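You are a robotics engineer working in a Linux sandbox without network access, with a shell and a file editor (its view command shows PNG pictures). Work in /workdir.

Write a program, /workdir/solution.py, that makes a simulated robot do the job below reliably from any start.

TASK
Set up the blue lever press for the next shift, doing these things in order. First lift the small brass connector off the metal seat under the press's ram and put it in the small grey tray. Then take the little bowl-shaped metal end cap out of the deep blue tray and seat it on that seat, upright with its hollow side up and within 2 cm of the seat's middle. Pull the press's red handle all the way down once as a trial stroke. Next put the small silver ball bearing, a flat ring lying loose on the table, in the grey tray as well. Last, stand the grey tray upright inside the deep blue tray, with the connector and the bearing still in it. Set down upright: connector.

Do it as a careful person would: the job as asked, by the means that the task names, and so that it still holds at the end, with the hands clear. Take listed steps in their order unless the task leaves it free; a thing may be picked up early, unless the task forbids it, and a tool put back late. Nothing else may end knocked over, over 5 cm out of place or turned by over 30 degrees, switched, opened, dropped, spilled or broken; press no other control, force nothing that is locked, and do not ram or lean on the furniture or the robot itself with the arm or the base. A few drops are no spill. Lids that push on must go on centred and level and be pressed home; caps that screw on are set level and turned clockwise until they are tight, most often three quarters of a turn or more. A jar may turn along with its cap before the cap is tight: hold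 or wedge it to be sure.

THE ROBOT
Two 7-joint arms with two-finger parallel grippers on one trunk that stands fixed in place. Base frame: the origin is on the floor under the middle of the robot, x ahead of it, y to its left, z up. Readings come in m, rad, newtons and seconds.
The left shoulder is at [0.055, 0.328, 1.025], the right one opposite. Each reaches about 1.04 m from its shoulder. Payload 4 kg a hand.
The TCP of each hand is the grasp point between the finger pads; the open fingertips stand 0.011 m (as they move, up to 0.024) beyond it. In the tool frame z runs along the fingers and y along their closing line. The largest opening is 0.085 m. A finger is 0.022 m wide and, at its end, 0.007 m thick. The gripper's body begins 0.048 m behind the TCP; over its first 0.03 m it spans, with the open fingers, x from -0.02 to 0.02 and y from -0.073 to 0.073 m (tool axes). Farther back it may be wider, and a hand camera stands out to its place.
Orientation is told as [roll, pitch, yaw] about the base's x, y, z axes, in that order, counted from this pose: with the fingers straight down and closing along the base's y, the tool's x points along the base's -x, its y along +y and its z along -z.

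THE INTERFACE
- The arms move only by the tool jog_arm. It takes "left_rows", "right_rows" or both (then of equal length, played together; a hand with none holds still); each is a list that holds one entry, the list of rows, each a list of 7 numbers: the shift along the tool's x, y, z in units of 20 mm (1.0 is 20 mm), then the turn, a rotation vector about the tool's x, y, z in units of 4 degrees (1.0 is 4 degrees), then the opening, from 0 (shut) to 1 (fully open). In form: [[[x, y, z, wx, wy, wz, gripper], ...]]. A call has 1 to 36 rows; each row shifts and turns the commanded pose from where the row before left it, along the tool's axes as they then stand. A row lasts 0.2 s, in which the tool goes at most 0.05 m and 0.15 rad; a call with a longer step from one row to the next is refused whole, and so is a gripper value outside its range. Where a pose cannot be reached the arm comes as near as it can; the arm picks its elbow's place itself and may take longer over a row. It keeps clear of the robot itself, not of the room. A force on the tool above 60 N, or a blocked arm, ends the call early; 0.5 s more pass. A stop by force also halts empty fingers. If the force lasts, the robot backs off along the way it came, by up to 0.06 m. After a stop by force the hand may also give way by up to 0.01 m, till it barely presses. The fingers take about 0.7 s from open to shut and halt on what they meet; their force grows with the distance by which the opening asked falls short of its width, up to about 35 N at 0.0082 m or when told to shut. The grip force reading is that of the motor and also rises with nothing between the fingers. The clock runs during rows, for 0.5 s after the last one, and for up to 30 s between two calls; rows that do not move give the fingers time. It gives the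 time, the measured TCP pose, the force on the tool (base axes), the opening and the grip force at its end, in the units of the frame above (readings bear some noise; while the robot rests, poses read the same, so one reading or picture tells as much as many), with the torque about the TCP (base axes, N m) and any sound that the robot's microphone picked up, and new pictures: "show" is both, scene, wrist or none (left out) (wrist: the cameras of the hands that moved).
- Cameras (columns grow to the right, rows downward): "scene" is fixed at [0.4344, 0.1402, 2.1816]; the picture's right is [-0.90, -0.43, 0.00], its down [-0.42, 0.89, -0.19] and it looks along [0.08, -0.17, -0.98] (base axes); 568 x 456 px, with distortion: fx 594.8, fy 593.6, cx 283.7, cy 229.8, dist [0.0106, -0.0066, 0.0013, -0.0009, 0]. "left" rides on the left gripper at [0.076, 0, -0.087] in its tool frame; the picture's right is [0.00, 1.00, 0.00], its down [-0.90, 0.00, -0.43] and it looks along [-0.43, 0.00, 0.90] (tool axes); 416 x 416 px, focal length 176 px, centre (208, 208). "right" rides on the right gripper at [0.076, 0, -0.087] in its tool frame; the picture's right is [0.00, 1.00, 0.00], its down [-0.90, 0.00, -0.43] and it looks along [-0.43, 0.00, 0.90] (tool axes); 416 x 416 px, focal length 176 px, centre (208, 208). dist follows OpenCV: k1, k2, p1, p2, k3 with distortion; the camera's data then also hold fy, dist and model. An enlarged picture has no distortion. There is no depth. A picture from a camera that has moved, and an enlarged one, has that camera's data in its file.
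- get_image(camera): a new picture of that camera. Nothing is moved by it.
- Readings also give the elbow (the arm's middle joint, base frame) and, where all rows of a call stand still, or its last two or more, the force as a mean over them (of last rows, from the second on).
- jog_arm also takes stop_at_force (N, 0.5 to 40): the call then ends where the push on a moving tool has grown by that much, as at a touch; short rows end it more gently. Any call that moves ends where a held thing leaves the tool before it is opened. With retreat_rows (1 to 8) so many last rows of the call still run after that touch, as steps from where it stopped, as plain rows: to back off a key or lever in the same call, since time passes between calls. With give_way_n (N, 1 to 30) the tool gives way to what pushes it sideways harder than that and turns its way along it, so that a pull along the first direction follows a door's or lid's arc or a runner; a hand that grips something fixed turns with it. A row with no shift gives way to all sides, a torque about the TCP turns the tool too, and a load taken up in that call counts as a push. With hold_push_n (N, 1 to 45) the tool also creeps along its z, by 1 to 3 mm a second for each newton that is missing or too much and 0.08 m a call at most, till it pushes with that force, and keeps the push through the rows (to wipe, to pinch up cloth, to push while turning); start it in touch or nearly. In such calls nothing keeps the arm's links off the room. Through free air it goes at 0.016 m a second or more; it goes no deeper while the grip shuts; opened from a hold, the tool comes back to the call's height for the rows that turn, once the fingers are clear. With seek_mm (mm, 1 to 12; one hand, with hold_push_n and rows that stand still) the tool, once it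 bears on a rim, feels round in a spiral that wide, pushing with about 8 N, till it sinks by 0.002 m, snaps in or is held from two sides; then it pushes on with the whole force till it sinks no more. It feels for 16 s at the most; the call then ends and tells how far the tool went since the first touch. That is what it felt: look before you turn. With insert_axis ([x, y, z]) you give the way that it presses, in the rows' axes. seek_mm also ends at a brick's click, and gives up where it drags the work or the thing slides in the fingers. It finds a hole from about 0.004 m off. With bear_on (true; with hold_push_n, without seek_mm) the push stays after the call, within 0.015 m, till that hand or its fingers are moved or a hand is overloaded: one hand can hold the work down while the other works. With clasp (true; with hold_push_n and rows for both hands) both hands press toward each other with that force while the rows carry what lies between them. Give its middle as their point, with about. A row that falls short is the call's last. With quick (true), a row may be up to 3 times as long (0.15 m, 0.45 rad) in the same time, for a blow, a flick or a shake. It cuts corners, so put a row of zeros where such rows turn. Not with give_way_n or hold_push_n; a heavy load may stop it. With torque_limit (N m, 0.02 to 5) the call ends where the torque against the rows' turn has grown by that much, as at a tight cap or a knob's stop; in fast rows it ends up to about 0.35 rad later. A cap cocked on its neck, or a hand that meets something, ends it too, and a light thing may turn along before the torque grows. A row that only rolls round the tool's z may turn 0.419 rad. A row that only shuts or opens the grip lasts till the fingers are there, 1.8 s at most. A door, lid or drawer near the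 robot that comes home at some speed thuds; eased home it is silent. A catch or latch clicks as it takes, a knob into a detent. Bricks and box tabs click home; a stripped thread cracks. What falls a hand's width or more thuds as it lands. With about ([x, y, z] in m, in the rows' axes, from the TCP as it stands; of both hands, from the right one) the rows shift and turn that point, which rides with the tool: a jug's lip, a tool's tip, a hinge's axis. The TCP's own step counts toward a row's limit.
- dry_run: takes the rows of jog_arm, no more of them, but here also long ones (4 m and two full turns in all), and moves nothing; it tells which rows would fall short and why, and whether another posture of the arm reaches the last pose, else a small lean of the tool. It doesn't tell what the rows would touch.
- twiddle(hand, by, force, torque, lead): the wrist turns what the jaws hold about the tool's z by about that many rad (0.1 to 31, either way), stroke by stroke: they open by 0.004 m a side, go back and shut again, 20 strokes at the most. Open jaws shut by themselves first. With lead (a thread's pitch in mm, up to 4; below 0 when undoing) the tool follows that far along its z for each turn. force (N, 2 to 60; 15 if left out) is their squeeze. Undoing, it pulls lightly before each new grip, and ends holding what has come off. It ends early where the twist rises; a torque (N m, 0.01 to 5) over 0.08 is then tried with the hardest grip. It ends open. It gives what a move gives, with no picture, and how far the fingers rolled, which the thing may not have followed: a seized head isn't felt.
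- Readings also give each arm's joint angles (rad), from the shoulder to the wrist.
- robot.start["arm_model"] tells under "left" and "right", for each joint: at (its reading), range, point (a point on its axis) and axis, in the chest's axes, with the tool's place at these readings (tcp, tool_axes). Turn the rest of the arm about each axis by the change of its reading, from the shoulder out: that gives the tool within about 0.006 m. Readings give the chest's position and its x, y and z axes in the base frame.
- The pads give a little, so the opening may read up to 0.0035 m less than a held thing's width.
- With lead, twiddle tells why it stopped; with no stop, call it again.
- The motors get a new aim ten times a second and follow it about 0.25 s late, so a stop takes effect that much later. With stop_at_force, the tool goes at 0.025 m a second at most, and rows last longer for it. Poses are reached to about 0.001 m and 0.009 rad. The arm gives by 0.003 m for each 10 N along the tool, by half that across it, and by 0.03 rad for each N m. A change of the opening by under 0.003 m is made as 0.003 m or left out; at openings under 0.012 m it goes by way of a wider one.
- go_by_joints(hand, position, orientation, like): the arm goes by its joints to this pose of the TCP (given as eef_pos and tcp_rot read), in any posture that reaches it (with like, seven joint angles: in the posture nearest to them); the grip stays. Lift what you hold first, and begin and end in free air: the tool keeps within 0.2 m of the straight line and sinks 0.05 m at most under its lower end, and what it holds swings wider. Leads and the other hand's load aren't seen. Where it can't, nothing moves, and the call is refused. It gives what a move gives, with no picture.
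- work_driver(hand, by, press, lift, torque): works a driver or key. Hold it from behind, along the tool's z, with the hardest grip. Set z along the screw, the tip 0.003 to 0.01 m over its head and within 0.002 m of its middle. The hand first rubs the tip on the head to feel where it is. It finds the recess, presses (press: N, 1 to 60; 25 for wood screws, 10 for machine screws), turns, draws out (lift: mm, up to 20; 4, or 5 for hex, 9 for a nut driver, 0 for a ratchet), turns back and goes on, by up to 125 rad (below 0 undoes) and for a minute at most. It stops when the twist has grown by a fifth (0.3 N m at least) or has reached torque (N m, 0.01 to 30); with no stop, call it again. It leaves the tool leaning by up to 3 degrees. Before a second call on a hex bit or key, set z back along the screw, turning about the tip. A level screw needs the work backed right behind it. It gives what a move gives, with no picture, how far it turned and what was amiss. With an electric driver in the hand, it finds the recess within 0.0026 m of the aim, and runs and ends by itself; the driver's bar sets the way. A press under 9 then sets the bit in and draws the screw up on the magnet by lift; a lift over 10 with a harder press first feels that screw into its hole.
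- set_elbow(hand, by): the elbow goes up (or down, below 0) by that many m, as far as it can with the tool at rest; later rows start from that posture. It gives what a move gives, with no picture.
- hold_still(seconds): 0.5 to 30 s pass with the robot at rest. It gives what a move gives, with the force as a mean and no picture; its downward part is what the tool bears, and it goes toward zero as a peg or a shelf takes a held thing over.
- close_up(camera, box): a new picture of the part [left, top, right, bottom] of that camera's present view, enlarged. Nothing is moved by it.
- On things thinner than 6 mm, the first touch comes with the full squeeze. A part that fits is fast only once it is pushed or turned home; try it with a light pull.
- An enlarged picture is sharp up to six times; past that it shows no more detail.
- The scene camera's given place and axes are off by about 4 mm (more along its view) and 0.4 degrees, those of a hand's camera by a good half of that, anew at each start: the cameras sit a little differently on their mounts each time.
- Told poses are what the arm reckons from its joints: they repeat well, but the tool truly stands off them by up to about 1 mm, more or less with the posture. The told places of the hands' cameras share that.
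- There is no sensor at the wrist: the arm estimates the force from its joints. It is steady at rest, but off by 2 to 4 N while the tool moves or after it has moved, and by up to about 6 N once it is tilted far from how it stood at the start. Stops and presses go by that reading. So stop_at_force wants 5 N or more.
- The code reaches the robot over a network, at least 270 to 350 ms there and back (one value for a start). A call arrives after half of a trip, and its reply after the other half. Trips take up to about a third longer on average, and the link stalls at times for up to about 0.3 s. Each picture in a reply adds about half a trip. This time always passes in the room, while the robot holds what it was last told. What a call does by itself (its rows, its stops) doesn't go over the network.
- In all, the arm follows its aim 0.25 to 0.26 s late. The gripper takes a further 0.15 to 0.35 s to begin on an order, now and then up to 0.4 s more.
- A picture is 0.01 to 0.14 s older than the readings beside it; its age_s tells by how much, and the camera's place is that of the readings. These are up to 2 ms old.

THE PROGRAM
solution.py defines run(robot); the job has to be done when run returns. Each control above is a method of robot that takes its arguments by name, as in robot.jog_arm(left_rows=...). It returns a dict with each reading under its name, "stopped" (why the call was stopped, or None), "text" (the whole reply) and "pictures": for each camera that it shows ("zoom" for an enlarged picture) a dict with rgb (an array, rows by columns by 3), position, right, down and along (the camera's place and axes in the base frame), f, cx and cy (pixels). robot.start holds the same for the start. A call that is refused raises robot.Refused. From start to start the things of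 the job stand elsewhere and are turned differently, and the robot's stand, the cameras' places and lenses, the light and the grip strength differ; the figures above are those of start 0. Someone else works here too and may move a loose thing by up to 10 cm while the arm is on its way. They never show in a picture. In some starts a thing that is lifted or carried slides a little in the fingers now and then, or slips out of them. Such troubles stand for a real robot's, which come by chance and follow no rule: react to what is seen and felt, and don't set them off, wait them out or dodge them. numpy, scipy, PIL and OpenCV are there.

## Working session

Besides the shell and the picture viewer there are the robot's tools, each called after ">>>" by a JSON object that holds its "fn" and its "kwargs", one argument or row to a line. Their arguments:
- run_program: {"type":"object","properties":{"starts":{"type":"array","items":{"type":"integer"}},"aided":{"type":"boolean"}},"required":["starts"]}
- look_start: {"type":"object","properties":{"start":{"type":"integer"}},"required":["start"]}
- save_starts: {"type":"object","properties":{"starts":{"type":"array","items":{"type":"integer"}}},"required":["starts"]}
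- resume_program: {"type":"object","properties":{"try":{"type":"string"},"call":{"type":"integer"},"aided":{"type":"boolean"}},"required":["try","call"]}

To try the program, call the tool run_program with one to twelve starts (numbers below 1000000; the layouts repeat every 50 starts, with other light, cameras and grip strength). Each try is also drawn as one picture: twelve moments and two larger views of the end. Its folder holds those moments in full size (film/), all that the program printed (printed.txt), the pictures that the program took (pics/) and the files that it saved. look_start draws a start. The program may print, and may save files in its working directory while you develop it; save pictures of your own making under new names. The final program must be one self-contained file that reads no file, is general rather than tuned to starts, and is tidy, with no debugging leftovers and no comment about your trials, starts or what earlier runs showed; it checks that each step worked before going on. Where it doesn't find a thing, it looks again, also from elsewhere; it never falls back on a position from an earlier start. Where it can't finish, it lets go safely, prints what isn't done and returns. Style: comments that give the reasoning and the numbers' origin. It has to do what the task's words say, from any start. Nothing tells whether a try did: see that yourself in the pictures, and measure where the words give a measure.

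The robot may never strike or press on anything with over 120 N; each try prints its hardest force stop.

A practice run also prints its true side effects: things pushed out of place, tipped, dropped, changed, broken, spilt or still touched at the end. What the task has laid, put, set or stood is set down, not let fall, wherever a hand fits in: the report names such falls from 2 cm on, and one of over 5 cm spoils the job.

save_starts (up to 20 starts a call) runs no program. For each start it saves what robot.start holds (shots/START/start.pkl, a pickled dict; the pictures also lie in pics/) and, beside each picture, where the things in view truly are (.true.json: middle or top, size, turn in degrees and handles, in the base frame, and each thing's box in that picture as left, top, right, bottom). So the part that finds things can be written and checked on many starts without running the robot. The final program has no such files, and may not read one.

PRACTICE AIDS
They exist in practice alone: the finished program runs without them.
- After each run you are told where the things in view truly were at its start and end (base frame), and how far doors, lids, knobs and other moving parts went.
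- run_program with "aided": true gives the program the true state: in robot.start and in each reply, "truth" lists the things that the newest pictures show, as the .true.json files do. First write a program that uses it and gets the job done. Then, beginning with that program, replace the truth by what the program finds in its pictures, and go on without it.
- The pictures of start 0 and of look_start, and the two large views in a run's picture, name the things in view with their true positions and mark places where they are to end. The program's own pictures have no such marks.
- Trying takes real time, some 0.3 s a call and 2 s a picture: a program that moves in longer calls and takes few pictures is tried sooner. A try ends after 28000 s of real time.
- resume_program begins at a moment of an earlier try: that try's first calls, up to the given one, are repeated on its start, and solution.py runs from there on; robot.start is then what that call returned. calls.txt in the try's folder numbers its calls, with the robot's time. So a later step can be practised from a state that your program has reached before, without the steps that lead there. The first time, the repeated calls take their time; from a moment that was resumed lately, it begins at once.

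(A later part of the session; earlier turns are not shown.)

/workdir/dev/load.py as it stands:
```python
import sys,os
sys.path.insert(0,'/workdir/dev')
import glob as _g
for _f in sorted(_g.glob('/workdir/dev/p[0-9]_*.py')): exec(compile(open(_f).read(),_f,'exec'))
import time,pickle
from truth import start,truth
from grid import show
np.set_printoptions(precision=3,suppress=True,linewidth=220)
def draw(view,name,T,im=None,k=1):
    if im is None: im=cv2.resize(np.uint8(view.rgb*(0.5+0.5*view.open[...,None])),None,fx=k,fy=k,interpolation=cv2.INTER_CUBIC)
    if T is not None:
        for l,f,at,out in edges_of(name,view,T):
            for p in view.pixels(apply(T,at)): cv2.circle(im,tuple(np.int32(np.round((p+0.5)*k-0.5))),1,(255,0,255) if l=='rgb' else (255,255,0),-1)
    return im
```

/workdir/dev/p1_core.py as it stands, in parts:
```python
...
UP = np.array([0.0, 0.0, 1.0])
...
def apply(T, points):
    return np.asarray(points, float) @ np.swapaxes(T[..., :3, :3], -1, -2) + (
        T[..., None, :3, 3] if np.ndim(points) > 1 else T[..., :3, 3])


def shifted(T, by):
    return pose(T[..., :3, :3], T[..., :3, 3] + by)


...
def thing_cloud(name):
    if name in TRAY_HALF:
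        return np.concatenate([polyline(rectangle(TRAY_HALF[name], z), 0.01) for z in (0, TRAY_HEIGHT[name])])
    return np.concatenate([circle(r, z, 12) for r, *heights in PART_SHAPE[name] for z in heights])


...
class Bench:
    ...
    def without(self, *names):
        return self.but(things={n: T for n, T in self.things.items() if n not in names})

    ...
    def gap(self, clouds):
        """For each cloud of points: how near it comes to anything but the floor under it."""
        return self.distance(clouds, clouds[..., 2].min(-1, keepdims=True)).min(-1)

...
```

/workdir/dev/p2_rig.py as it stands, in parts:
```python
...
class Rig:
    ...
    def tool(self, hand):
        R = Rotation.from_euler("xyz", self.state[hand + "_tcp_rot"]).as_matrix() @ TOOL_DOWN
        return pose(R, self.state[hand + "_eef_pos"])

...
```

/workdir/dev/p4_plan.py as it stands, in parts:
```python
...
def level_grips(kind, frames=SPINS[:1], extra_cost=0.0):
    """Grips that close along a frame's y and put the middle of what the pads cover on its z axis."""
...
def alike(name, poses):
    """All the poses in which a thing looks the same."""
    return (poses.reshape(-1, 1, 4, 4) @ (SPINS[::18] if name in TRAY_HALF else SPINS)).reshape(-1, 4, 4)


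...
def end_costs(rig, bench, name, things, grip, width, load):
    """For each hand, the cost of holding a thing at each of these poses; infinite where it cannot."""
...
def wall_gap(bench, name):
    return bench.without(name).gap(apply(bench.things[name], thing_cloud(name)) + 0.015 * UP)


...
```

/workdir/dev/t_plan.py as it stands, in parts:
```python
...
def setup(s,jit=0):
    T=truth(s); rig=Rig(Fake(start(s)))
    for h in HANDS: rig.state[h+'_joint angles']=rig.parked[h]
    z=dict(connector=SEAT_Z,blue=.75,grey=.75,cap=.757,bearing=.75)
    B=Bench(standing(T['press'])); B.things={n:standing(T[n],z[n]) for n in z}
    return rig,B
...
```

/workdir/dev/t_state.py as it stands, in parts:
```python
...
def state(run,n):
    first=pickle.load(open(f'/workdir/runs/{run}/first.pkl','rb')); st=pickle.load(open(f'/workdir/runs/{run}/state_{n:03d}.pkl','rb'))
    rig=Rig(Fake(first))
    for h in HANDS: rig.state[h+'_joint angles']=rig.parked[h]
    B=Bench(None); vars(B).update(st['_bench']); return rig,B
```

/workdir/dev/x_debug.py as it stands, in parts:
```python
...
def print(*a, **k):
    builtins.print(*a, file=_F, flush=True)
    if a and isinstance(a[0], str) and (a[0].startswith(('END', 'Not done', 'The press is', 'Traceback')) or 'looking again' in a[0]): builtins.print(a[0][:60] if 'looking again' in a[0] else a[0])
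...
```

```bash
cd /workdir/dev; sed -n 261,510p p5_job.py; cat x_debug.py; cat resume.txt
```

```text
        goal = tool @ np.linalg.inv(leg.grip.tool)
        rig.move(hand, *leg.carry[1:-2], step=0.015)
        self.check_trays()
        if leg.final:
            goal = self.follow(hand, HOME[name]) @ goal
        tool = goal @ (self.in_hand() if leg.final and name in ("cap", "grey") else leg.grip.tool)
        above = backed_off(self.bench, tool, 0.01)
        if in_press(self.bench, tool):
            rig.move(hand, above, step=0.008)
        else:
            rig.move(hand, shifted(above, (rig.aim[hand][2, 3] - above[2, 3]) * UP))
        # The force reading wanders by a few newtons, so a touch counts only when it comes twice.
        for goal_now, step in ((above, 0.005), (shifted(tool, -0.003 * UP), 0.0015)):
            if rig.feel(hand, goal_now, 6, step) and (rig.aim[hand][2, 3] < tool[2, 3] + 0.001
                                                       or rig.feel(hand, goal_now, 6, 0.0015)):
                break
        if rig.tool(hand)[2, 3] > tool[2, 3] + 0.012:
            raise Setback(f"something is in the way of the {name}")
        if not self.holds(hand, bite.width):
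            raise Setback(f"the {name} slipped")
        self.let_go(name, leg, goal)

    def let_go(self, name, leg, T):
        """Leaves a thing at the pose T, and looks whether it has stayed there."""
        rig, hand = self.rig, leg.hand
        rig.grip(hand, leg.grip.bite.loose)
        self.held = None
        self.fell.discard(name)
        self.record(name, T)
        self.doubted.update(riders(self.bench, name))
        drift = rig.aim[hand][:3, 3] - leg.carry[-1][:3, 3]
        rig.move(hand, *[shifted(corner, drift) for corner in leg.retreat], step=0.012)
        rig.grip(hand, 0.07)   # so that the camera sees past the fingers
        if name == "cap" and off_seat(self.bench) < SEAT_HALF:
            self.follow(hand, "seat")
        self.doubted -= {n for n in riders(self.bench, name) if self.see(hand, n, 0.025)}

    def slide(self, name, leg):
        """Moves a part a short way without lifting it, between the jaws or under their shut tips."""
        rig, hand, shift = self.rig, leg.hand, (leg.carry[-1] - leg.approach[-1])[:3, 3]
        by_tips = leg.grip.bite is BITES["fingertip"]
        tool = self.reach_for(name, leg, name if by_tips else "seat")
        self.doubted.add(name)
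        if by_tips:   # the arm gives by 0.3 mm a newton, so 1.5 mm past the touch keeps up a push of 5 N
            rig.feel(hand, shifted(tool, -0.012 * UP), 6, 0.001)
            rig.move(hand, shifted(rig.aim[hand], -0.0015 * UP))
        else:
            rig.grip(hand, leg.grip.bite.width - 0.002)
        rig.feel(hand, shifted(rig.aim[hand], shift), 20, 0.002)
        self.let_go(name, leg, shifted(self.bench.things[name], shift))

    def withdraw(self):
        """After a setback: notes whether the load is lost, and brings the hands out into the open."""
        rig = self.rig
        if self.held and not self.holds(self.held[1], self.held[2].bite.width):
            name, hand, grip = self.held
            T = rig.tool(hand) @ np.linalg.inv(grip.tool)
            floor = self.around(name).level(T[None, :2, 3])[0]
            self.record(name, standing(place_of(T), floor))
            self.doubted.update(riders(self.bench, name))
            if T[2, 3] > floor + 0.015:   # even if it has fallen into its place, it is set down again by hand
                self.fell.add(name)
            self.held = None
        for hand in HANDS:
            rig.aim[hand] = rig.tool(hand)
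            if self.held and self.held[1] == hand:
                continue
            if rig.asked[hand] == 0.0:
                rig.grip(hand, rig.opening(hand) + 0.01)
            poses = np.array([backed_off(self.bench, rig.aim[hand], by) for by in np.arange(0, 0.2, 0.01)])
            free = np.flatnonzero(self.bench.room(poses, rig.asked[hand]) > SWING_ROOM)
            if len(free) and free[0]:
                rig.move(hand, poses[1], poses[free[0]], step=0.012)

    def stroke(self):
        """Pulls the handle down to its stop and leads it back."""
        rig, bench = self.rig, self.bench
        stroke, fork = plan_stripping(rig, bench) or (plan_stroke(rig, bench), None)
        if stroke is None:
            raise Setback("no way to pull the handle was found")
        hand, joints, style = stroke[1:]
        helper = TWIN[hand]

        def arc(*degrees):
            return stroke_poses(bench.press, *style, LEVER_REST + np.radians(np.arange(*degrees)))

        def swept():
            x, _, z = apply(np.linalg.inv(bench.press) @ rig.tool(hand), 0.006 * UP) - PIVOT
            return np.degrees(np.arctan2(-x, z) - LEVER_REST)

        if fork:
            rig.grip(helper, 0.07)
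            rig.go(helper, fork[0], bench)
            waiting, over = rig.aim[helper], self.follow(helper, "seat") @ fork[1]
            self.follow(helper, "cap")
            rig.grip(helper, FORK)
            bench = bench.but(guest=rig.as_guest(helper, rig.joints(helper)))
        rig.grip(hand, MAX_OPENING)
        rig.go(hand, joints, bench)
        rig.move(hand, arc(0, 1)[0], step=0.012)
        try:
            rig.grip(hand, 0.0)
            if not self.holds(hand, 2 * HANDLE_RADIUS):
                raise Setback("the grip on the handle missed")
            self.pressed = True
            self.doubted.add("cap")
            # The ram reaches the cap at about 70 degrees; from there the hand feels for the stop.
            if not rig.play(hand, arc(2, 69, 2)):
                for _ in range(3):   # friction in the cap may feel like the stop
                    rig.play(hand, arc(swept() + 0.5, 84, 0.5), stop_at_force=18)
                    if swept() > np.degrees(LEVER_SWEEP) - 0.4:
                        break
            self.stroked = swept() > 73 and self.holds(hand, 2 * HANDLE_RADIUS)
            if fork:
                rig.move(helper, backed_off(bench, over, 0.01), step=0.008)
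                rig.feel(helper, over, 6, 0.002)
        finally:
            # The lever is sprung: it is led back up, not let fly, and slowly while the ram leaves the cap.
            if self.holds(hand, 2 * HANDLE_RADIUS):
                back = arc(0, max(swept(), 0.1), 0.5)[::-1]
                rig.play(hand, np.concatenate([back[:20], back[20::5], back[-1:]]))
            rig.grip(hand, MAX_OPENING)
            rig.move(hand, rig.aim[hand] @ pose(p=-0.10 * UP), step=0.012)
        if fork:
            rig.move(helper, backed_off(bench, over, 0.01), waiting, step=0.008)
        rig.park(hand, bench)
        if not self.stroked:
            raise Setback("the handle did not go all the way down")

    # ----- deciding --------------------------------------------------------
    def next_leg(self, step):
        """The thing that has to be moved next for this step, and the leg for it (None if there is none)."""
        rig, bench = self.rig, self.bench
        if self.held:   # it is set down on the table if it is not its turn, or its place has to be searched for
            name = self.held[0]
            return name, plan_transfer(rig, bench, name, self.held[1:], name != step or HOME[name] in self.doubted)
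        if hangs(bench, step):
            return step, plan_unhanging(rig, bench)
        if not self.tray_handy:   # if the grey tray needs a stop on its way, it makes that leg while it is empty
            leg = plan_transfer(rig, bench, "grey")
            if leg and not leg.final:
                return "grey", leg
            self.tray_handy = True
        return step, plan_transfer(rig, bench, step)

    def sliding_leg(self, name, leg):
        """A leg that slides a part, where that is called for instead of the lifting leg; else None."""
        bench, T = self.bench, self.bench.things[name]
        if self.held or name not in PART_SHAPE or hangs(bench, name) or self.slides[name] >= MOST_SLIDES:
            return None
        if name == "cap" and upright(T) and off_seat(bench) < 0.015 and name not in self.fell:
            return plan_centring(self.rig, bench)
        # An upright connector is tall enough to be gripped anywhere, and would only tip.
        low = name != "connector" or not upright(T)
        if low and (leg is None or leg.cost > CRAMPED) and wall_gap(bench, name) < 0.015:
            return plan_drag(self.rig, bench, name)
        return None

    def move_for(self, step):
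        name, leg = self.next_leg(step)
        sliding = self.sliding_leg(name, leg)
        if sliding:
            self.slides[name] += 1
            return self.slide(name, sliding)
        if leg is None and HOME[name] == "grey" and not (self.held or self.tray_shifted):
            self.tray_shifted = True   # it may do with the tray elsewhere
            name, leg = "grey", plan_transfer(self.rig, self.bench, "grey", must_stop=True)
        if leg is None:
            self.doubted.add(name)
            self.fell.discard(name)   # if it fell into its place and cannot be taken again, it stays there
            raise Setback(f"no way to move the {name} was found")
        if not self.held:
            self.take(name, leg)
        self.slides[name] = 0
        self.put(name, leg)
        self.tray_shifted &= name == "grey"

    def open_steps(self):
        return [step for step in STEPS if self.bench is None or not self.done(step)]

    def advance(self):
        """Does one piece of the first open step.  Returns whether there was any."""
        if self.bench is None or "connector" not in self.bench.things:
            self.survey()
        for name in [n for n in (*TRAY_HALF, *PART_SHAPE) if n in self.doubted and not self.held]:
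            self.find(name)
            self.doubted.discard(name)
        steps = self.open_steps()
        if not steps:
            return False
        if steps[0] == "stroke" and not self.held:
            self.stroke()
        else:
            self.move_for(steps[0])
        return True

    def work(self):
        """Goes on until a last look at everything, with the hands away, shows the job done."""
        setbacks, upset, checked = Counter(), False, False
        for _ in range(80):
            try:
                if upset:
                    upset = False
                    self.withdraw()
                if self.advance():
                    checked = False
                elif checked:
                    return
                else:
                    self.park()
                    self.doubted.update(HOME)
                    checked = True
            except (Setback, self.rig.robot.Refused) as why:
                print(f"{why}; looking again")
                upset = self.bench is not None
                setbacks[str(why)] += 1
                if setbacks[str(why)] > 5:
                    return

    def leave(self):
        """Sets down whatever is still held, and takes the hands away."""
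        self.withdraw()
        if self.held:
            name, hand, grip = self.held
            self.rig.feel(hand, shifted(self.rig.aim[hand], -0.3 * UP), 6, 0.004)
            self.rig.grip(hand, grip.bite.loose)
            self.held = None
            self.withdraw()
        self.park()


def run(robot):
    job = Job(robot)
    job.work()
    missing = [STEPS[step] for step in STEPS if step in job.open_steps() or step in job.doubted]
    try:
        if job.bench:
            job.leave()
    except (Setback, robot.Refused) as why:
        print(f"the hands could not be taken away: {why}")
    print("Not done, or not confirmed: " + "; ".join(missing) if missing else "The press is set up.")


# ======================= development hooks (not part of the final file) =======================
import pickle, time, traceback
np.set_printoptions(precision=4, suppress=True, linewidth=200)
import builtins
_F = open('dbg.txt', 'w')
def print(*a, **k):
    builtins.print(*a, file=_F, flush=True)
    if a and isinstance(a[0], str) and (a[0].startswith(('END', 'Not done', 'The press is', 'Traceback')) or 'looking again' in a[0]): builtins.print(a[0][:60] if 'looking again' in a[0] else a[0])
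_D = dict(truth={}, n=0, t=0, cam='', t0=time.time())
_NAMES = {'hose connector': 'connector', 'end cap': 'cap', 'ball bearing': 'bearing', 'ball bearing tray': 'grey',
          'end cap tray': 'blue', 'lever press nest': 'seat', 'lever press handle': 'handle'}
class _Spy:
    def __init__(s, r): s.r = r; s.start = r.start; s.Refused = r.Refused; s.note(r.start)
    def note(s, out):
        _D['t'] = out.get('t', _D['t'])
        if out.get('pictures'):
            _D['truth'] = {_NAMES[t['name']]: t for t in out.get('truth') or [] if t['name'] in _NAMES}
    def __getattr__(s, k):
        def f(**kw):
            out = getattr(s.r, k)(**kw); s.note(out); _D['n'] += 1
            if 'camera' in kw: _D['cam'] = kw['camera'] + ('z' if 'box' in kw else '')
            else:
                h = kw.get('hand') or ('left' if 'left_rows' in kw else 'right')
                extra = [l for l in out['text'].split('\n') if not l.startswith(('t:', 'left_', 'right_', 'chest')) and 'allow a turn' not in l and l.strip()]
                if extra or 'stop_at_force' in kw:
                    print('   #%d t%.0f %s %s' % (_D['n'], _D['t'], k, h), out[h + '_eef_pos'], 'F', out[h + '_contact_force'], 'op', out[h + '_opening'], ' '.join(extra)[:150])
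            return out
        return f
_search = search
_LOG = []
def search(view, name, spots, turns, tries=4):
    T, sc, seen = _search(view, name, spots, turns, tries)
    t = _D['truth'].get('seat' if name == 'press' else name); e = ''
    if t and T is not None:
        p = np.array(t.get('centre', t.get('top')))
        e = 'err %5.1f %5.1f' % tuple((T[:2, 3] - p[:2]) * 1e3)
        if name in TRAY_HALF: e += ' yaw %.1f' % np.degrees(wrap(place_of(T)[2] - np.radians(t['yaw']), np.pi))
        if t.get('tilt'): e += ' TILT %s' % t['tilt']
        if not upright(T): e += ' (fallen model)'
        if 'foot_top_z' in t: e += ' dz %.0f' % ((T[2, 3] - t['foot_top_z'][0]) * 1e3)
    if T is not None and (upright(T) or sc * (0.55 if name == 'cap' else 1) > 0.26): print('   #%d t%.0f see %-9s %-6s s%.2f v%.2f' % (_D['n'], _D['t'], name, _D['cam'], sc, seen), None if T is None else T[:3, 3], e)
    v = copy.copy(view); v.layers = {}; v.rgb = cv2.imencode('.png', np.uint8(view.rgb))[1]; v.open = cv2.imencode('.png', view.open)[1]
    if upright(turns[0]): _LOG.append(dict(n=_D['n'], cam=_D['cam'], name=name, view=v.__dict__, T=T, score=sc, seen=seen, truth=_D['truth'],
                     centre=spots.mean(0) if len(spots) else None, nspots=len(spots)))
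    return T, sc, seen
def _wrap(cls, name):
    g = getattr(cls, name)
    def f(self, *a, **k):
        d = ''
        if a and isinstance(a[-1], Leg):
            L = a[-1]; R = L.grip.tool
            d = '%s w%.0f %s lean %.0f%s cost %.1f final %s' % (a[0], L.grip.bite.width * 1e3, L.hand, np.degrees(np.arccos(min(1, -R[2, 2]))), 'u' if R[2, 0] > 1e-3 else 'd', L.cost, L.final)
        elif a: d = str(a[0])
        print('#%d t%.0f [%.0fs] %s %s' % (_D['n'], _D['t'], time.time() - _D['t0'], name, d))
        return g(self, *a, **k)
    setattr(cls, name, f)
for _n in ('slide', 'take', 'put', 'stroke', 'hunt', 'peek', 'withdraw', 'find'): _wrap(Job, _n)
_grip = Rig.grip
def _g(self, hand, width):
    o = _grip(self, hand, width)
    if width == 0: print('   #%d shut: %.4f' % (_D['n'], o), self.force(hand))
    return o
Rig.grip = _g
_sl = Rig.swing_leg
def _s(self, hand, q):
    q0 = self.joints(hand)
    try: _sl(self, hand, q)
    finally:
        if np.abs(self.joints(hand) - q).max() > 0.35: print('   #%d SWING' % _D['n'], hand, 'from', q0.round(2), 'ask', q.round(2), 'got', self.joints(hand).round(2))
Rig.swing_leg = _s
_einit = Eyes.__init__
def _e(self, rig): _einit(self, rig); print('mount', self.mount)
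Eyes.__init__ = _e
_ih = Job.in_hand
def _i(self):
    g = _ih(self); name, hand, grip = self.held; T = self.rig.tool(hand) @ np.linalg.inv(g); t = _D['truth'].get(name)
    print('   in hand: slid', (np.linalg.inv(self.rig.tool(hand) @ np.linalg.inv(grip.tool)) @ T)[:3, 3] * 1e3,
          t and 'err %s tilt %s' % ((T[:3, 3] - [*t['centre'][:2], t['foot_top_z'][0]]) * 1e3, t['tilt']))
    return g
Job.in_hand = _i
import os
_adv = Job.advance
def _a(self):
    st = {k: v for k, v in vars(self).items() if k not in ('rig', 'eyes', 'bench', 'held')}
    st['_bench'] = self.bench and dict(vars(self.bench)); st['_held'] = self.held and (self.held[0], self.held[1], (self.held[2].tool, tuple(self.held[2].bite), self.held[2].cost))
    st['_rig'] = dict(asked=self.rig.asked, aim=self.rig.aim); st['_eyes'] = dict(mount=self.eyes.mount, scene_shift=self.eyes.scene_shift)
    pickle.dump(st, open('state_%03d.pkl' % _D['n'], 'wb'))
    return _adv(self)
Job.advance = _a
_jinit = Job.__init__
def _j(self, robot):
    if 'arm_model' in robot.start and robot.start['t'] < 1:
        pickle.dump({k: v for k, v in robot.start.items() if k != 'truth'}, open('first.pkl', 'wb'))
        return _jinit(self, robot)
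    def _far(line):
        calls = open('/workdir/runs/%s/calls.txt' % line[0]).read()
        aim = pickle.load(open('/workdir/runs/%s/state_%03d.pkl' % (line[0], int(line[1])), 'rb'))['_rig']['aim']
        return sum(np.linalg.norm(aim[h][:3, 3] - robot.start[h + '_eef_pos']) for h in HANDS) + 1e-3 * abs(float(line[2]) - robot.start['t'])
    run_dir, n = min((l.split() for l in open('/workdir/dev/resume.txt') if l.strip()), key=_far)[:2]
    print('resumed', run_dir, n)
    now = robot.start; robot.start = pickle.load(open('/workdir/runs/%s/first.pkl' % run_dir, 'rb'))
    pickle.dump(robot.start, open('first.pkl', 'wb'))
    st = pickle.load(open('/workdir/runs/%s/state_%03d.pkl' % (run_dir, int(n)), 'rb')); _D['n'] = int(n)
    self.rig = Rig(robot); self.eyes = Eyes.__new__(Eyes); self.eyes.rig = self.rig
    self.eyes.first = {c: View(p) for c, p in robot.start['pictures'].items()}; self.eyes.first_tool = {h: self.rig.tool(h) for h in HANDS}
    vars(self.eyes).update(st.pop('_eyes')); vars(self.rig).update(st.pop('_rig'))
    self.rig.state = robot.hold_still(seconds=0.5)
    self.slides = Counter(); self.bench = Bench(None); vars(self.bench).update(st.pop('_bench')); h = st.pop('_held')
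    self.held = h and (h[0], h[1], Grip(h[2][0], Bite(*h[2][1]), h[2][2])); vars(self).update(st); self.tray_shifted = False
    if os.path.exists('/workdir/dev/hook.py'): exec(open('/workdir/dev/hook.py').read(), globals(), {'job': self})
Job.__init__ = _j
_run = run
def run(robot):
    try: _run(_Spy(robot))
    except Exception: print(traceback.format_exc())
    finally: pickle.dump(_LOG, open('log.pkl', 'wb'))
    print('END #%d t%.0f [%.0fs]' % (_D['n'], _D['t'], time.time() - _D['t0']))
022_start17 240 566
022_start29 118 267
022_start16 125 273
```

```bash
cd /workdir; ls runs | tail -20; cat runs/026_start17/dbg.txt | cut -c1-210 | head -70; cat dev/hook.py 2>/dev/null; cat dev/t_drag.py; cat dev/logs.py; cat dev/t_state.py
```

```text
021_start26
021_start27
021_start28
022_start13
022_start15
022_start16
022_start17
022_start21
022_start23
022_start25
022_start28
022_start29
022_start6
022_start8
022_start9
023_start17
024_start29
025_start16
026_start17
027_start16
resumed 022_start17 240
#241 t568 [4s] find bearing
   #242 t568 see bearing   scenez s0.73 v1.00 [ 0.7645 -0.1218  0.75  ] err  -1.5   2.2 dz 0
#242 t568 [8s] slide bearing w0 left lean 60u cost 2.4 final False
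   #250 t590 see bearing   leftz  s0.74 v0.96 [ 0.7658 -0.1227  0.75  ] err  -0.2   1.3 dz 0
   #251 shut: 0.0000 [-0.7 -0.3  1. ]
   #253 t595 see bearing   leftz  s0.05 v0.12 [ 0.7434 -0.139   0.75  ] err -22.6 -15.0 dz 0
   #253 t595 see bearing   leftz  s0.09 v0.33 [ 0.7519 -0.1407  0.79  ] err -14.1 -16.7 dz 40
   #254 t595 see bearing   leftz  s0.05 v0.04 [ 0.8012 -0.0811  0.75  ] err  35.2  42.9 dz 0
   #254 t595 see bearing   leftz  s0.20 v0.48 [ 0.8446 -0.2028  0.81  ] err  78.6 -78.8 dz 60
   #256 t600 jog_arm left [0.752, -0.1068, 0.7916] F [-1.1, 0.4, 1.9] op 0.0 
   #257 t602 jog_arm left [0.7522, -0.1069, 0.781] F [-2.0, 1.3, 1.5] op 0.0 
   #258 t604 jog_arm left [0.7521, -0.1067, 0.7786] F [-2.7, 1.8, 2.1] op 0.0 stopped in row 9 (left hand): the force on the tool changed by as much as was asked; the commanded pose now lies on the row's line, 
   #260 t610 jog_arm left [0.7285, -0.0882, 0.7772] F [1.1, 1.6, 1.7] op 0.0 
   #261 shut: 0.0000 [1.1 1.5 1.6]
   #264 t615 see bearing   leftz  s0.78 v1.00 [ 0.7651 -0.1226  0.75  ] err  -0.9   1.4 dz 0
#264 t615 [106s] slide bearing w0 left lean 60u cost 2.5 final False
   #268 t622 see bearing   leftz  s0.77 v0.98 [ 0.7652 -0.1226  0.75  ] err  -0.8   1.4 dz 0
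   #269 shut: 0.0000 [-0.5  2.2  2.3]
   #271 t627 see bearing   leftz  s0.05 v0.15 [ 0.7431 -0.1395  0.75  ] 
   #271 t627 see bearing   leftz  s0.06 v0.31 [ 0.7592 -0.1407  0.79  ] 
   #272 t627 see bearing   leftz  s0.05 v0.06 [ 0.7933 -0.0894  0.75  ] 
   #272 t627 see bearing   leftz  s0.19 v0.50 [ 0.8519 -0.2097  0.81  ] 
   #274 t632 jog_arm left [0.7515, -0.1065, 0.7911] F [-2.2, 1.0, 1.9] op 0.0 
   #275 t634 jog_arm left [0.7514, -0.1066, 0.7806] F [-0.5, 1.6, 2.7] op 0.0 
   #276 t637 jog_arm left [0.7513, -0.1068, 0.7785] F [-1.5, 1.8, 1.5] op 0.0 stopped in row 11 (left hand): the force on the tool changed by as much as was asked; the commanded pose now lies on the row's line,
   #278 t642 jog_arm left [0.7262, -0.0878, 0.7774] F [-1.5, -0.3, 2.3] op 0.0 
   #279 shut: 0.0000 [-1.6 -0.3  2.4]
   #282 t648 see bearing   leftz  s0.78 v1.00 [ 0.7647 -0.1223  0.75  ] err  -0.3   0.7 dz 0
#282 t648 [176s] slide bearing w0 left lean 60u cost 2.4 final False
   #286 t654 see bearing   leftz  s0.77 v1.00 [ 0.7649 -0.1221  0.75  ] err  -0.1   0.9 dz 0
   #287 shut: 0.0000 [0.6 1.2 3.5]
   #289 t659 see bearing   leftz  s0.05 v0.08 [ 0.7417 -0.1413  0.75  ] err -23.3 -18.3 dz 0
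   #289 t659 see bearing   leftz  s0.08 v0.31 [ 0.756  -0.1363  0.79  ] err  -9.0 -13.3 dz 40
   #290 t659 see bearing   leftz  s0.04 v0.06 [ 0.7946 -0.0879  0.75  ] err  29.6  35.1 dz 0
   #290 t659 see bearing   leftz  s0.11 v0.83 [ 0.8132 -0.1848  0.81  ] err  48.2 -61.8 dz 60
   #292 t664 jog_arm left [0.751, -0.106, 0.7909] F [-0.5, 0.7, 2.6] op 0.0 
   #293 t666 jog_arm left [0.7508, -0.1063, 0.7809] F [0.1, 0.8, 2.3] op 0.0 
   #294 t668 jog_arm left [0.751, -0.1063, 0.7787] F [0.2, 0.5, 2.2] op 0.0 stopped in row 9 (left hand): the force on the tool changed by as much as was asked; the commanded pose now lies on the row's line, as
   #296 t674 jog_arm left [0.726, -0.0882, 0.7772] F [-0.4, 0.4, 2.4] op 0.0 
   #297 shut: 0.0000 [-0.5  0.4  2.3]
   #300 t679 see bearing   leftz  s0.78 v1.00 [ 0.7651 -0.1224  0.75  ] err   0.1   0.6 dz 0
#300 t679 [246s] take grey w17 left lean 20d cost 5.3 final False
   #306 t694 see grey      leftz  s0.56 v0.94 [0.7192 0.1576 0.75  ] err  -1.8   0.6 yaw -0.2 dz 0
   #309 t699 see grey      leftz  s0.52 v0.80 [0.7195 0.1576 0.75  ] err  -1.5   0.6 yaw -0.3 dz 0
   #310 t702 jog_arm left [0.6615, 0.2076, 0.8185] F [1.4, -0.8, -1.5] op 0.0361 
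   #311 t704 jog_arm left [0.661, 0.2078, 0.8081] F [-1.0, -1.0, -0.8] op 0.0361 
   #312 shut: 0.0168 [-0.8 -1.  -1.3]
#313 t707 [298s] put grey w17 left lean 20d cost 5.3 final False
   #317 t713 jog_arm left [0.6311, 0.2628, 0.8178] F [0.0, -1.6, -1.9] op 0.0168 
   #318 t716 jog_arm left [0.632, 0.2627, 0.8085] F [-1.9, 0.3, -0.9] op 0.0168 stopped in row 9 (left hand): the force on the tool changed by as much as was asked; the commanded pose now lies on the row's line
   #322 t722 see grey      leftz  s0.58 v0.96 [0.6892 0.2134 0.75  ] err  -1.8   1.4 yaw 0.6 dz 0
   #323 t722 see connector leftz  s0.41 v1.00 [0.6898 0.2136 0.757 ] err  -1.2   0.6 dz 0
   #323 t722 see connector leftz  s0.45 v1.00 [0.6804 0.2115 0.7695] err -10.6  -1.5 (fallen model) dz 12
no way to move the bearing was found; looking again
#323 t722 [337s] withdraw 
#323 t722 [337s] find bearing
   #324 t722 see bearing   scenez s0.73 v1.00 [ 0.7639 -0.1214  0.75  ] err  -1.1   1.6 dz 0
no way to move the bearing was found; looking again
#324 t722 [344s] withdraw 
#324 t722 [344s] find bearing
   #325 t722 see bearing   scenez s0.73 v1.00 [ 0.7639 -0.1215  0.75  ] err  -1.1   1.5 dz 0
no way to move the bearing was found; looking again
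#325 t722 [351s] withdraw 
#325 t722 [351s] find bearing
   #326 t722 see bearing   scenez s0.73 v1.00 [ 0.7639 -0.1215  0.75  ] err  -1.1   1.5 dz 0
no way to move the bearing was found; looking again
#326 t722 [358s] withdraw 
#326 t722 [358s] find bearing
   #327 t722 see bearing   scenez s0.73 v1.00 [ 0.7639 -0.1215  0.75  ] err  -1.1   1.5 dz 0
from t_state import *
for run,n,name in (('022_start17',170,'bearing'),('022_start17',240,'bearing'),('022_start29',82,'connector'),('022_start29',118,'connector'),('022_start13',123,'connector')):
    ns=sorted(int(f[-7:-4]) for f in glob.glob(f'/workdir/runs/{run}/state_*.pkl')); n=min(k for k in ns if k>=n)
    rig,B=state(run,n); t0=time.time()
    L=plan_transfer(rig,B,name); t1=time.time(); D=plan_drag(rig,B,name)
    print(run,n,'gap %.4f'%wall_gap(B,name),desc(name,L),'%.0fs'%(t1-t0),'| drag',desc(name,D),D and ((D.carry[-1]-D.approach[-1])[:3,3],B.without(name).room(D.approach[-1][None],0.0)),'%.0fs'%(time.time()-t1),flush=True)
from load import *
import glob
def rd(run):
    L=pickle.load(open(glob.glob(f'/workdir/runs/{run}*/log.pkl')[0],'rb'))
    for e in L: e['run']=run
    return L
def vw(e):
    v=View.__new__(View); v.__dict__.update(e['view']); v.rgb=np.float32(cv2.imdecode(v.rgb,1)); v.open=cv2.imdecode(v.open,0); v.layers={}; return v
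def tile(e,size=400,T='own',marks=True):
    v=vw(e); k=size/v.rgb.shape[0]; im=draw(v,e['name'],(e['T'] if isinstance(T,str) else T) if marks else None,k=k)
    cv2.putText(im,'%s #%d %s %.2f'%(e['run'],e['n'],e['name'],e['score']),(4,16),0,0.5,(255,255,255),3);cv2.putText(im,'%s #%d %s %.2f'%(e['run'],e['n'],e['name'],e['score']),(4,16),0,0.5,(0,0,0),1); return im
if __name__=='__main__':
    L=rd(sys.argv[1]); ns=set(map(int,sys.argv[2:]))
    show([tile(e) for e in L if e['n'] in ns and e['T'] is not None],4)
from t_plan import *
import glob
def state(run,n):
    first=pickle.load(open(f'/workdir/runs/{run}/first.pkl','rb')); st=pickle.load(open(f'/workdir/runs/{run}/state_{n:03d}.pkl','rb'))
    rig=Rig(Fake(first))
    for h in HANDS: rig.state[h+'_joint angles']=rig.parked[h]
    B=Bench(None); vars(B).update(st['_bench']); return rig,B
```

```bash
cd /workdir; grep -n -i -B2 -A8 "short" dev/bak3/p4_plan.py | sed -n 1,60p; grep -n -E "take bearing|see bearing|shut|missed|fingers met" runs/022_start17/dbg.txt | sed -n 1,60p | cut -c1-170; cat dev/t_plan.py | head -40
```

```text
54-        x, y = TRAY_HALF[name] - TRAY_RIM / 2
55-        return level_grips(name, standing([(-x, 0, np.pi / 2), (-x, 0, -np.pi / 2), (0, -y, 0), (0, -y, np.pi)]))
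56:    if name == "bearing":   # with a short bite too, for when it lies against something
57-        return level_grips(name) + level_grips(name, standing([(-0.006, 0, 0)]), 1.5)[:8]
58-    if name == "cap" and not fallen:   # in a corner there is room only for a pinch of its wall
59-        pinches = level_grips("cap wall", standing([(0, -0.015, 0), (0, 0.015, 0)]), 3.0)
60-        return level_grips(name) + [grip for grip in pinches if grip.tool[2, 2] > -0.9]
61-    if not fallen:
62-        return level_grips(name)
63-    floor = np.linalg.inv(FALLEN[name])
64-    if name == "cap":
19:   #23 t62 see bearing   scenez s0.72 v1.00 [ 0.7609 -0.1196  0.75  ] err  -1.1   2.4 dz 0
20:   #23 t62 see bearing   scenez s0.21 v0.46 [ 0.8362 -0.2235  0.81  ] err  74.2 -101.5 dz 60
21:   #24 t62 see bearing   scenez s0.72 v1.00 [ 0.7608 -0.1196  0.75  ] err  -1.2   2.4 dz 0
28:   #36 shut: 0.0115 [ 0.3 -0.4  0.6]
45:   #64 shut: 0.0120 [-0.4  2.5  2.2]
56:   #91 shut: 0.0468 [-1.8  0.9  0.5]
66:   #113 shut: 0.0465 [-1.3  1.6 -0.1]
78:   #149 shut: 0.0277 [-4.7  1.2 -2.4]
85:#170 t409 [919s] take bearing w22 right lean 10d cost 7.9 final False
86:   #179 t436 see bearing   rightz s0.70 v1.00 [ 0.7608 -0.1191  0.75  ] err  -1.2   2.9 dz 0
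87:   #182 t442 see bearing   rightz s0.66 v1.00 [ 0.7603 -0.1189  0.75  ] err  -1.7   3.1 dz 0
91:   #185 shut: 0.0000 [-1.   1.5  0.7]
92:the grip on the bearing missed; looking again
95:   #188 t452 see bearing   scenez s0.00 v0.00 [ 0.7212 -0.1535  0.75  ] err -36.8 -26.5 dz 0
97:   #193 t462 see bearing   scenez s0.72 v1.00 [ 0.7562 -0.1249  0.75  ] err  -1.8   2.1 dz 0
98:   #193 t462 see bearing   scenez s0.21 v0.44 [ 0.8071 -0.2367  0.79  ] err  49.1 -109.7 dz 40
99:   #194 t462 see bearing   scenez s0.71 v1.00 [ 0.7562 -0.1247  0.75  ] err  -1.8   2.3 dz 0
100:#194 t462 [1019s] take bearing w22 left lean 30u cost 9.1 final False
101:   #199 t477 see bearing   leftz  s0.72 v1.00 [ 0.7573 -0.1262  0.75  ] err  -0.7   0.8 dz 0
102:   #202 t482 see bearing   leftz  s0.76 v1.00 [ 0.7573 -0.1259  0.75  ] err  -0.7   1.1 dz 0
105:   #205 shut: 0.0000 [-1.   0.   6.6]
106:the grip on the bearing missed; looking again
109:   #209 t494 see bearing   scenez s0.00 v0.00 [ 0.7167 -0.1485  0.75  ] err -49.3 -24.5 dz 0
110:   #209 t494 see bearing   scenez s0.00 v0.00 [ 0.7409 -0.1634  0.79  ] err -25.1 -39.4 dz 40
112:   #213 t503 see bearing   scenez s0.73 v0.98 [ 0.7645 -0.1219  0.75  ] err  -1.5   2.1 dz 0
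113:   #213 t503 see bearing   scenez s0.20 v0.42 [ 0.8067 -0.2366  0.79  ] err  40.7 -112.6 dz 40
114:   #214 t503 see bearing   scenez s0.72 v1.00 [ 0.7645 -0.1217  0.75  ] err  -1.5   2.3 dz 0
120:   #229 shut: 0.0171 [ 0.6  0.5 -1.9]
129:   #241 t565 see bearing   scenez s0.72 v1.00 [ 0.7645 -0.1218  0.75  ] err  -1.5   2.2 dz 0
133:   #242 t565 see bearing   scenez s0.72 v1.00 [ 0.7645 -0.1218  0.75  ] err  -1.5   2.2 dz 0
137:   #243 t565 see bearing   scenez s0.72 v1.00 [ 0.7645 -0.1218  0.75  ] err  -1.5   2.2 dz 0
141:   #244 t565 see bearing   scenez s0.72 v1.00 [ 0.7645 -0.1218  0.75  ] err  -1.5   2.2 dz 0
145:   #245 t565 see bearing   scenez s0.72 v1.00 [ 0.7645 -0.1218  0.75  ] err  -1.5   2.2 dz 0
from load import *
class Fake:
    def __init__(s,st): s.start=dict(st)
def setup(s,jit=0):
    T=truth(s); rig=Rig(Fake(start(s)))
    for h in HANDS: rig.state[h+'_joint angles']=rig.parked[h]
    z=dict(connector=SEAT_Z,blue=.75,grey=.75,cap=.757,bearing=.75)
    B=Bench(standing(T['press'])); B.things={n:standing(T[n],z[n]) for n in z}
    return rig,B
def desc(name,L):
    if L is None: return name+' NONE'
    R=L.grip.tool
    return '%s%s w%.0f %s%2.0f%s c%.1f'%(name[:4],'' if L.final else '*',L.grip.bite.width*1e3,L.hand[0],np.degrees(np.arccos(min(1,-R[2,2]))),'u' if R[2,0]>1e-3 else 'd',L.cost)
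def simulate(s,rig,B):
    o='%2d'%s; B=B.without('connector'); B.things['cap']=pose(B.press[:3,:3],B.things['cap'][:3,3])
    for k in range(3):
        t0=time.time(); L=plan_transfer(rig,B,'cap'); o+=' | '+desc('cap',L)+' %.0fs'%(time.time()-t0)
        if L is None: break
        B=B.having('cap',L.carry[-1]@np.linalg.inv(L.grip.tool))
        if L.final: break
    for off in ((0.005,0,0),(0,0.005,0),(0,0,HANGING_Z-SEAT_Z)):
        L=plan_reseating(rig,B.having('cap',B.press@pose(p=np.add(off,SEAT_Z*UP)))); o+=' | '+desc('re',L)
        if L: o+=' h%.0f'%np.degrees(np.arccos(abs(L.carry[-1][:3,1]@B.press[:3,1])))
    print(o,flush=True); return B
if __name__=='__main__':
    for s in map(int,sys.argv[1:]): simulate(s,*setup(s))
```

```bash
cd /workdir; ls shots | tr '\n' ' '; cat dev/truth.py; cat dev/load.py; cat shots/17/pics/*scene*.true.json | head -c 2500
```

```text
0 1 10 11 12 13 14 15 16 17 18 19 2 20 21 22 23 24 25 26 27 28 29 3 4 5 6 7 8 9 import json,pickle,numpy as np
def start(s): return pickle.load(open(f'/workdir/shots/{s}/start.pkl','rb'))
def truth(s):
    T={}
    for c in ['scene','left','right']:
        for t in json.load(open(f'/workdir/shots/{s}/pics/000_{c}.true.json'))['things']: T.setdefault(t['name'],t)
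    def f(n,d=0): t=T[n]; p=t.get('centre',t.get('top')); return np.array([p[0],p[1],np.radians(t['yaw']+d)])
    return dict(press=f('lever press nest',90),connector=f('hose connector'),blue=f('end cap tray inside'),grey=f('ball bearing tray'),cap=f('end cap'),bearing=f('ball bearing'))
import sys,os
sys.path.insert(0,'/workdir/dev')
import glob as _g
for _f in sorted(_g.glob('/workdir/dev/p[0-9]_*.py')): exec(compile(open(_f).read(),_f,'exec'))
import time,pickle
from truth import start,truth
from grid import show
np.set_printoptions(precision=3,suppress=True,linewidth=220)
def draw(view,name,T,im=None,k=1):
    if im is None: im=cv2.resize(np.uint8(view.rgb*(0.5+0.5*view.open[...,None])),None,fx=k,fy=k,interpolation=cv2.INTER_CUBIC)
    if T is not None:
        for l,f,at,out in edges_of(name,view,T):
            for p in view.pixels(apply(T,at)): cv2.circle(im,tuple(np.int32(np.round((p+0.5)*k-0.5))),1,(255,0,255) if l=='rgb' else (255,255,0),-1)
    return im
{"time_s": 0.0, "things": [{"name": "hose connector", "centre": [0.82, -0.212, 0.828], "size": [0.021, 0.024, 0.036], "yaw": -45.0, "tilt": 0, "foot_top_z": [0.81, 0.846], "box": [180, 237, 188, 245]}, {"name": "ball bearing tray inside", "top": [0.839, 0.264, 0.757], "size": [0.13, 0.09], "yaw": -36.0}, {"name": "end cap", "centre": [0.417, -0.006, 0.765], "size": [0.046, 0.046, 0.016], "yaw": -109.0, "tilt": 0, "foot_top_z": [0.757, 0.773], "box": [320, 244, 335, 260]}, {"name": "lever press nest", "top": [0.82, -0.212, 0.81], "size": [0.052, 0.052], "yaw": -135.0}, {"name": "lever press handle", "centre": [0.776, -0.224, 1.313], "handles": [[0.742, -0.191, 1.41]], "moves": "turns", "axis": [-0.71, -0.71, 0.0], "pivot": [0.827, -0.276, 1.16], "now": -0.0, "shut_open": [0.0, 80.0], "box": [134, 132, 174, 188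]}, {"name": "ball bearing", "centre": [0.762, -0.122, 0.753], "size": [0.021, 0.021, 0.007], "yaw": 44.0, "tilt": 0, "foot_top_z": [0.75, 0.757], "box": [211, 261, 218, 267]}, {"name": "ball bearing tray", "centre": [0.839, 0.264, 0.772], "size": [0.17, 0.13, 0.045], "yaw": -36.0, "tilt": 0, "foot_top_z": [0.75, 0.795], "box": [204, 362, 271, 420]}, {"name": "end cap tray inside", "top": [0.444, -0.016, 0.757], "size": [0.22, 0.15], "yaw": -107.0}]}
```

```bash
cd /workdir/dev; cat > t_gaps.py <<'E'
from t_plan import *
for s in range(30):
    rig,B=setup(s)
    loc=apply(np.linalg.inv(B.press),B.things['bearing'][:3,3])
    cl=apply(np.linalg.inv(B.things['blue']),B.things['cap'][:3,3])
    g={}
    for n,b in (('press',B.without('bearing','blue','grey','cap','connector')),):
        g[n]=b.gap(apply(B.things['bearing'],thing_cloud('bearing'))+0.015*UP)
    print(s,'bearing in press axes',loc[:2],'gap all %.3f press %.3f'%(wall_gap(B,'bearing'),g['press']),' cap in blue',cl[:2],'gap %.3f'%wall_gap(B,'cap'))
E
python t_gaps.py; sed -n 85,106p ../runs/022_start17/dbg.txt | cut -c1-200
```

```text
0 bearing in press axes [-0.33  0.12] gap all 0.029 press 0.229  cap in blue [-0.002 -0.028] gap 0.027
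1 bearing in press axes [-0.225  0.392] gap all 0.078 press 0.266  cap in blue [-0.002 -0.028] gap 0.027
2 bearing in press axes [-0.406  0.165] gap all 0.165 press 0.306  cap in blue [-0.002 -0.028] gap 0.027
3 bearing in press axes [-0.479 -0.034] gap all 0.029 press 0.378  cap in blue [-0.002 -0.029] gap 0.026
4 bearing in press axes [-0.211 -0.035] gap all 0.099 press 0.110  cap in blue [-0.002 -0.028] gap 0.027
5 bearing in press axes [-0.2    0.069] gap all 0.099 press 0.099  cap in blue [-0.001 -0.028] gap 0.027
6 bearing in press axes [-0.281  0.297] gap all 0.113 press 0.230  cap in blue [-0.002 -0.028] gap 0.027
7 bearing in press axes [-0.021  0.215] gap all 0.054 press 0.054  cap in blue [-0.003 -0.029] gap 0.026
8 bearing in press axes [-0.372 -0.023] gap all 0.022 press 0.271  cap in blue [-0.002 -0.029] gap 0.026
9 bearing in press axes [-0.365  0.198] gap all 0.092 press 0.268  cap in blue [-0.002 -0.028] gap 0.027
10 bearing in press axes [-0.224 -0.012] gap all 0.123 press 0.123  cap in blue [-0.001 -0.029] gap 0.026
11 bearing in press axes [-0.182  0.305] gap all 0.163 press 0.169  cap in blue [-0.002 -0.029] gap 0.027
12 bearing in press axes [-0.225  0.174] gap all 0.108 press 0.126  cap in blue [-0.002 -0.028] gap 0.027
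13 bearing in press axes [-0.222 -0.027] gap all 0.025 press 0.121  cap in blue [-0.002 -0.028] gap 0.027
14 bearing in press axes [-0.505  0.091] gap all 0.047 press 0.404  cap in blue [-0.002 -0.029] gap 0.026
15 bearing in press axes [-0.494 -0.013] gap all 0.160 press 0.393  cap in blue [-0.002 -0.029] gap 0.026
16 bearing in press axes [-0.198 -0.085] gap all 0.097 press 0.097  cap in blue [-0.002 -0.028] gap 0.027
17 bearing in press axes [-0.105  0.023] gap all 0.004 press 0.004  cap in blue [-0.002 -0.029] gap 0.026
18 bearing in press axes [-0.187  0.213] gap all 0.105 press 0.105  cap in blue [-0.002 -0.028] gap 0.027
19 bearing in press axes [-0.527  0.237] gap all 0.072 press 0.435  cap in blue [-0.002 -0.028] gap 0.027
20 bearing in press axes [-0.482 -0.069] gap all 0.139 press 0.381  cap in blue [-0.001 -0.028] gap 0.027
21 bearing in press axes [-0.15  -0.122] gap all 0.049 press 0.049  cap in blue [-0.002 -0.028] gap 0.027
22 bearing in press axes [-0.155  0.141] gap all 0.041 press 0.054  cap in blue [-0.002 -0.028] gap 0.027
23 bearing in press axes [-0.118  0.019] gap all 0.017 press 0.017  cap in blue [-0.002 -0.028] gap 0.027
24 bearing in press axes [-0.268  0.083] gap all 0.097 press 0.167  cap in blue [-0.002 -0.029] gap 0.027
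25 bearing in press axes [-0.198 -0.133] gap all 0.047 press 0.097  cap in blue [-0.002 -0.028] gap 0.027
26 bearing in press axes [-0.314  0.031] gap all 0.075 press 0.213  cap in blue [-0.002 -0.029] gap 0.026
27 bearing in press axes [-0.226  0.173] gap all 0.109 press 0.127  cap in blue [-0.002 -0.029] gap 0.026
28 bearing in press axes [-0.233  0.115] gap all 0.127 press 0.133  cap in blue [-0.002 -0.028] gap 0.027
29 bearing in press axes [-0.262  0.155] gap all 0.049 press 0.162  cap in blue [-0.002 -0.029] gap 0.026
#170 t409 [919s] take bearing w22 right lean 10d cost 7.9 final False
   #179 t436 see bearing   rightz s0.70 v1.00 [ 0.7608 -0.1191  0.75  ] err  -1.2   2.9 dz 0
   #182 t442 see bearing   rightz s0.66 v1.00 [ 0.7603 -0.1189  0.75  ] err  -1.7   3.1 dz 0
   #183 t445 jog_arm right [0.7549, -0.1139, 0.7869] F [-2.0, 0.9, 0.0] op 0.042 
   #184 t447 jog_arm right [0.7548, -0.1139, 0.7768] F [-1.5, 2.4, -1.7] op 0.042 
   #185 t448 jog_arm right [0.755, -0.1127, 0.7792] F [-1.0, 1.5, 0.7] op 0.0 stopped in row 1 (right hand): the held thing left the tool; the commanded pose is now the measured one
   #185 shut: 0.0000 [-1.   1.5  0.7]
the grip on the bearing missed; looking again
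#185 t448 [987s] withdraw 
#187 t452 [993s] find bearing
   #188 t452 see bearing   scenez s0.00 v0.00 [ 0.7212 -0.1535  0.75  ] err -36.8 -26.5 dz 0
#188 t452 [995s] hunt bearing
   #193 t462 see bearing   scenez s0.72 v1.00 [ 0.7562 -0.1249  0.75  ] err  -1.8   2.1 dz 0
   #193 t462 see bearing   scenez s0.21 v0.44 [ 0.8071 -0.2367  0.79  ] err  49.1 -109.7 dz 40
   #194 t462 see bearing   scenez s0.71 v1.00 [ 0.7562 -0.1247  0.75  ] err  -1.8   2.3 dz 0
#194 t462 [1019s] take bearing w22 left lean 30u cost 9.1 final False
   #199 t477 see bearing   leftz  s0.72 v1.00 [ 0.7573 -0.1262  0.75  ] err  -0.7   0.8 dz 0
   #202 t482 see bearing   leftz  s0.76 v1.00 [ 0.7573 -0.1259  0.75  ] err  -0.7   1.1 dz 0
   #203 t485 jog_arm left [0.75, -0.1187, 0.7873] F [-1.8, -0.4, 0.9] op 0.042 
   #204 t487 jog_arm left [0.7498, -0.1187, 0.7777] F [-1.2, 1.5, 1.9] op 0.042 
   #205 shut: 0.0000 [-1.   0.   6.6]
the grip on the bearing missed; looking again
```

```bash
cd /workdir/dev; cat > t_17.py <<'E'
from t_state import *
rig,B=state('022_start17',240)
print(apply(np.linalg.inv(B.press),B.things['bearing'][:3,3]),wall_gap(B,'bearing'))
clear=B.without('bearing')
for g in level_grips('fingertip'):
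    c=end_costs(rig,clear,'bearing',alike('bearing',shifted(B.things['bearing'],0.007*UP)),g,0.0,None)
    print('lean %.0f'%np.degrees(np.arccos(-g.tool[2,2])),'u' if g.tool[2,0]>1e-3 else 'd',{h:[(10*i,round(float(x),1)) for i,x in enumerate(v) if np.isfinite(x)] for h,v in c.items()})
print({h:(a.upper,a.fore,a.hand) for h,a in rig.arms.items()})
E
python t_17.py; cat ../runs/026_start17/printed.txt | tail -20; ls ../runs/026_start17 | head -30
```

```text
[-0.102  0.024  0.75 ] 0.0016658380627632141
lean 0 d {'left': [], 'right': []}
lean 0 d {'left': [], 'right': []}
lean 10 d {'left': [], 'right': []}
lean 10 u {'left': [], 'right': []}
lean 20 d {'left': [], 'right': []}
lean 20 u {'left': [], 'right': []}
lean 30 d {'left': [], 'right': []}
lean 30 u {'left': [], 'right': []}
lean 40 d {'left': [], 'right': []}
lean 40 u {'left': [], 'right': []}
lean 45 d {'left': [], 'right': []}
lean 45 u {'left': [], 'right': []}
lean 50 d {'left': [], 'right': []}
lean 50 u {'left': [], 'right': []}
lean 55 d {'left': [], 'right': []}
lean 55 u {'left': [], 'right': []}
lean 60 d {'left': [], 'right': []}
lean 60 u {'left': [], 'right': []}
lean 65 d {'left': [], 'right': []}
lean 65 u {'left': [], 'right': []}
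{'left': (np.float64(0.4208094850957276), np.float64(0.31429491499941475), np.float64(0.30950010999578703)), 'right': (np.float64(0.42073493460592704), np.float64(0.3143574605856536), np.float64(0.3095021600961838))}
no way to move the bearing was found; looking again
no way to move the bearing was found; looking again
no way to move the bearing was found; looking again
no way to move the bearing was found; looking again
no way to move the bearing was found; looking again
no way to move the bearing was found; looking again
Not done, or not confirmed: the bearing is in the grey tray; the grey tray stands in the blue one
END #335 t755 [403s]
calls.txt
dbg.txt
film
film.png
first.pkl
log.pkl
pics
printed.txt
solution.py
state_241.pkl
state_264.pkl
state_282.pkl
state_300.pkl
state_323.pkl
state_324.pkl
state_325.pkl
state_326.pkl
state_327.pkl
```

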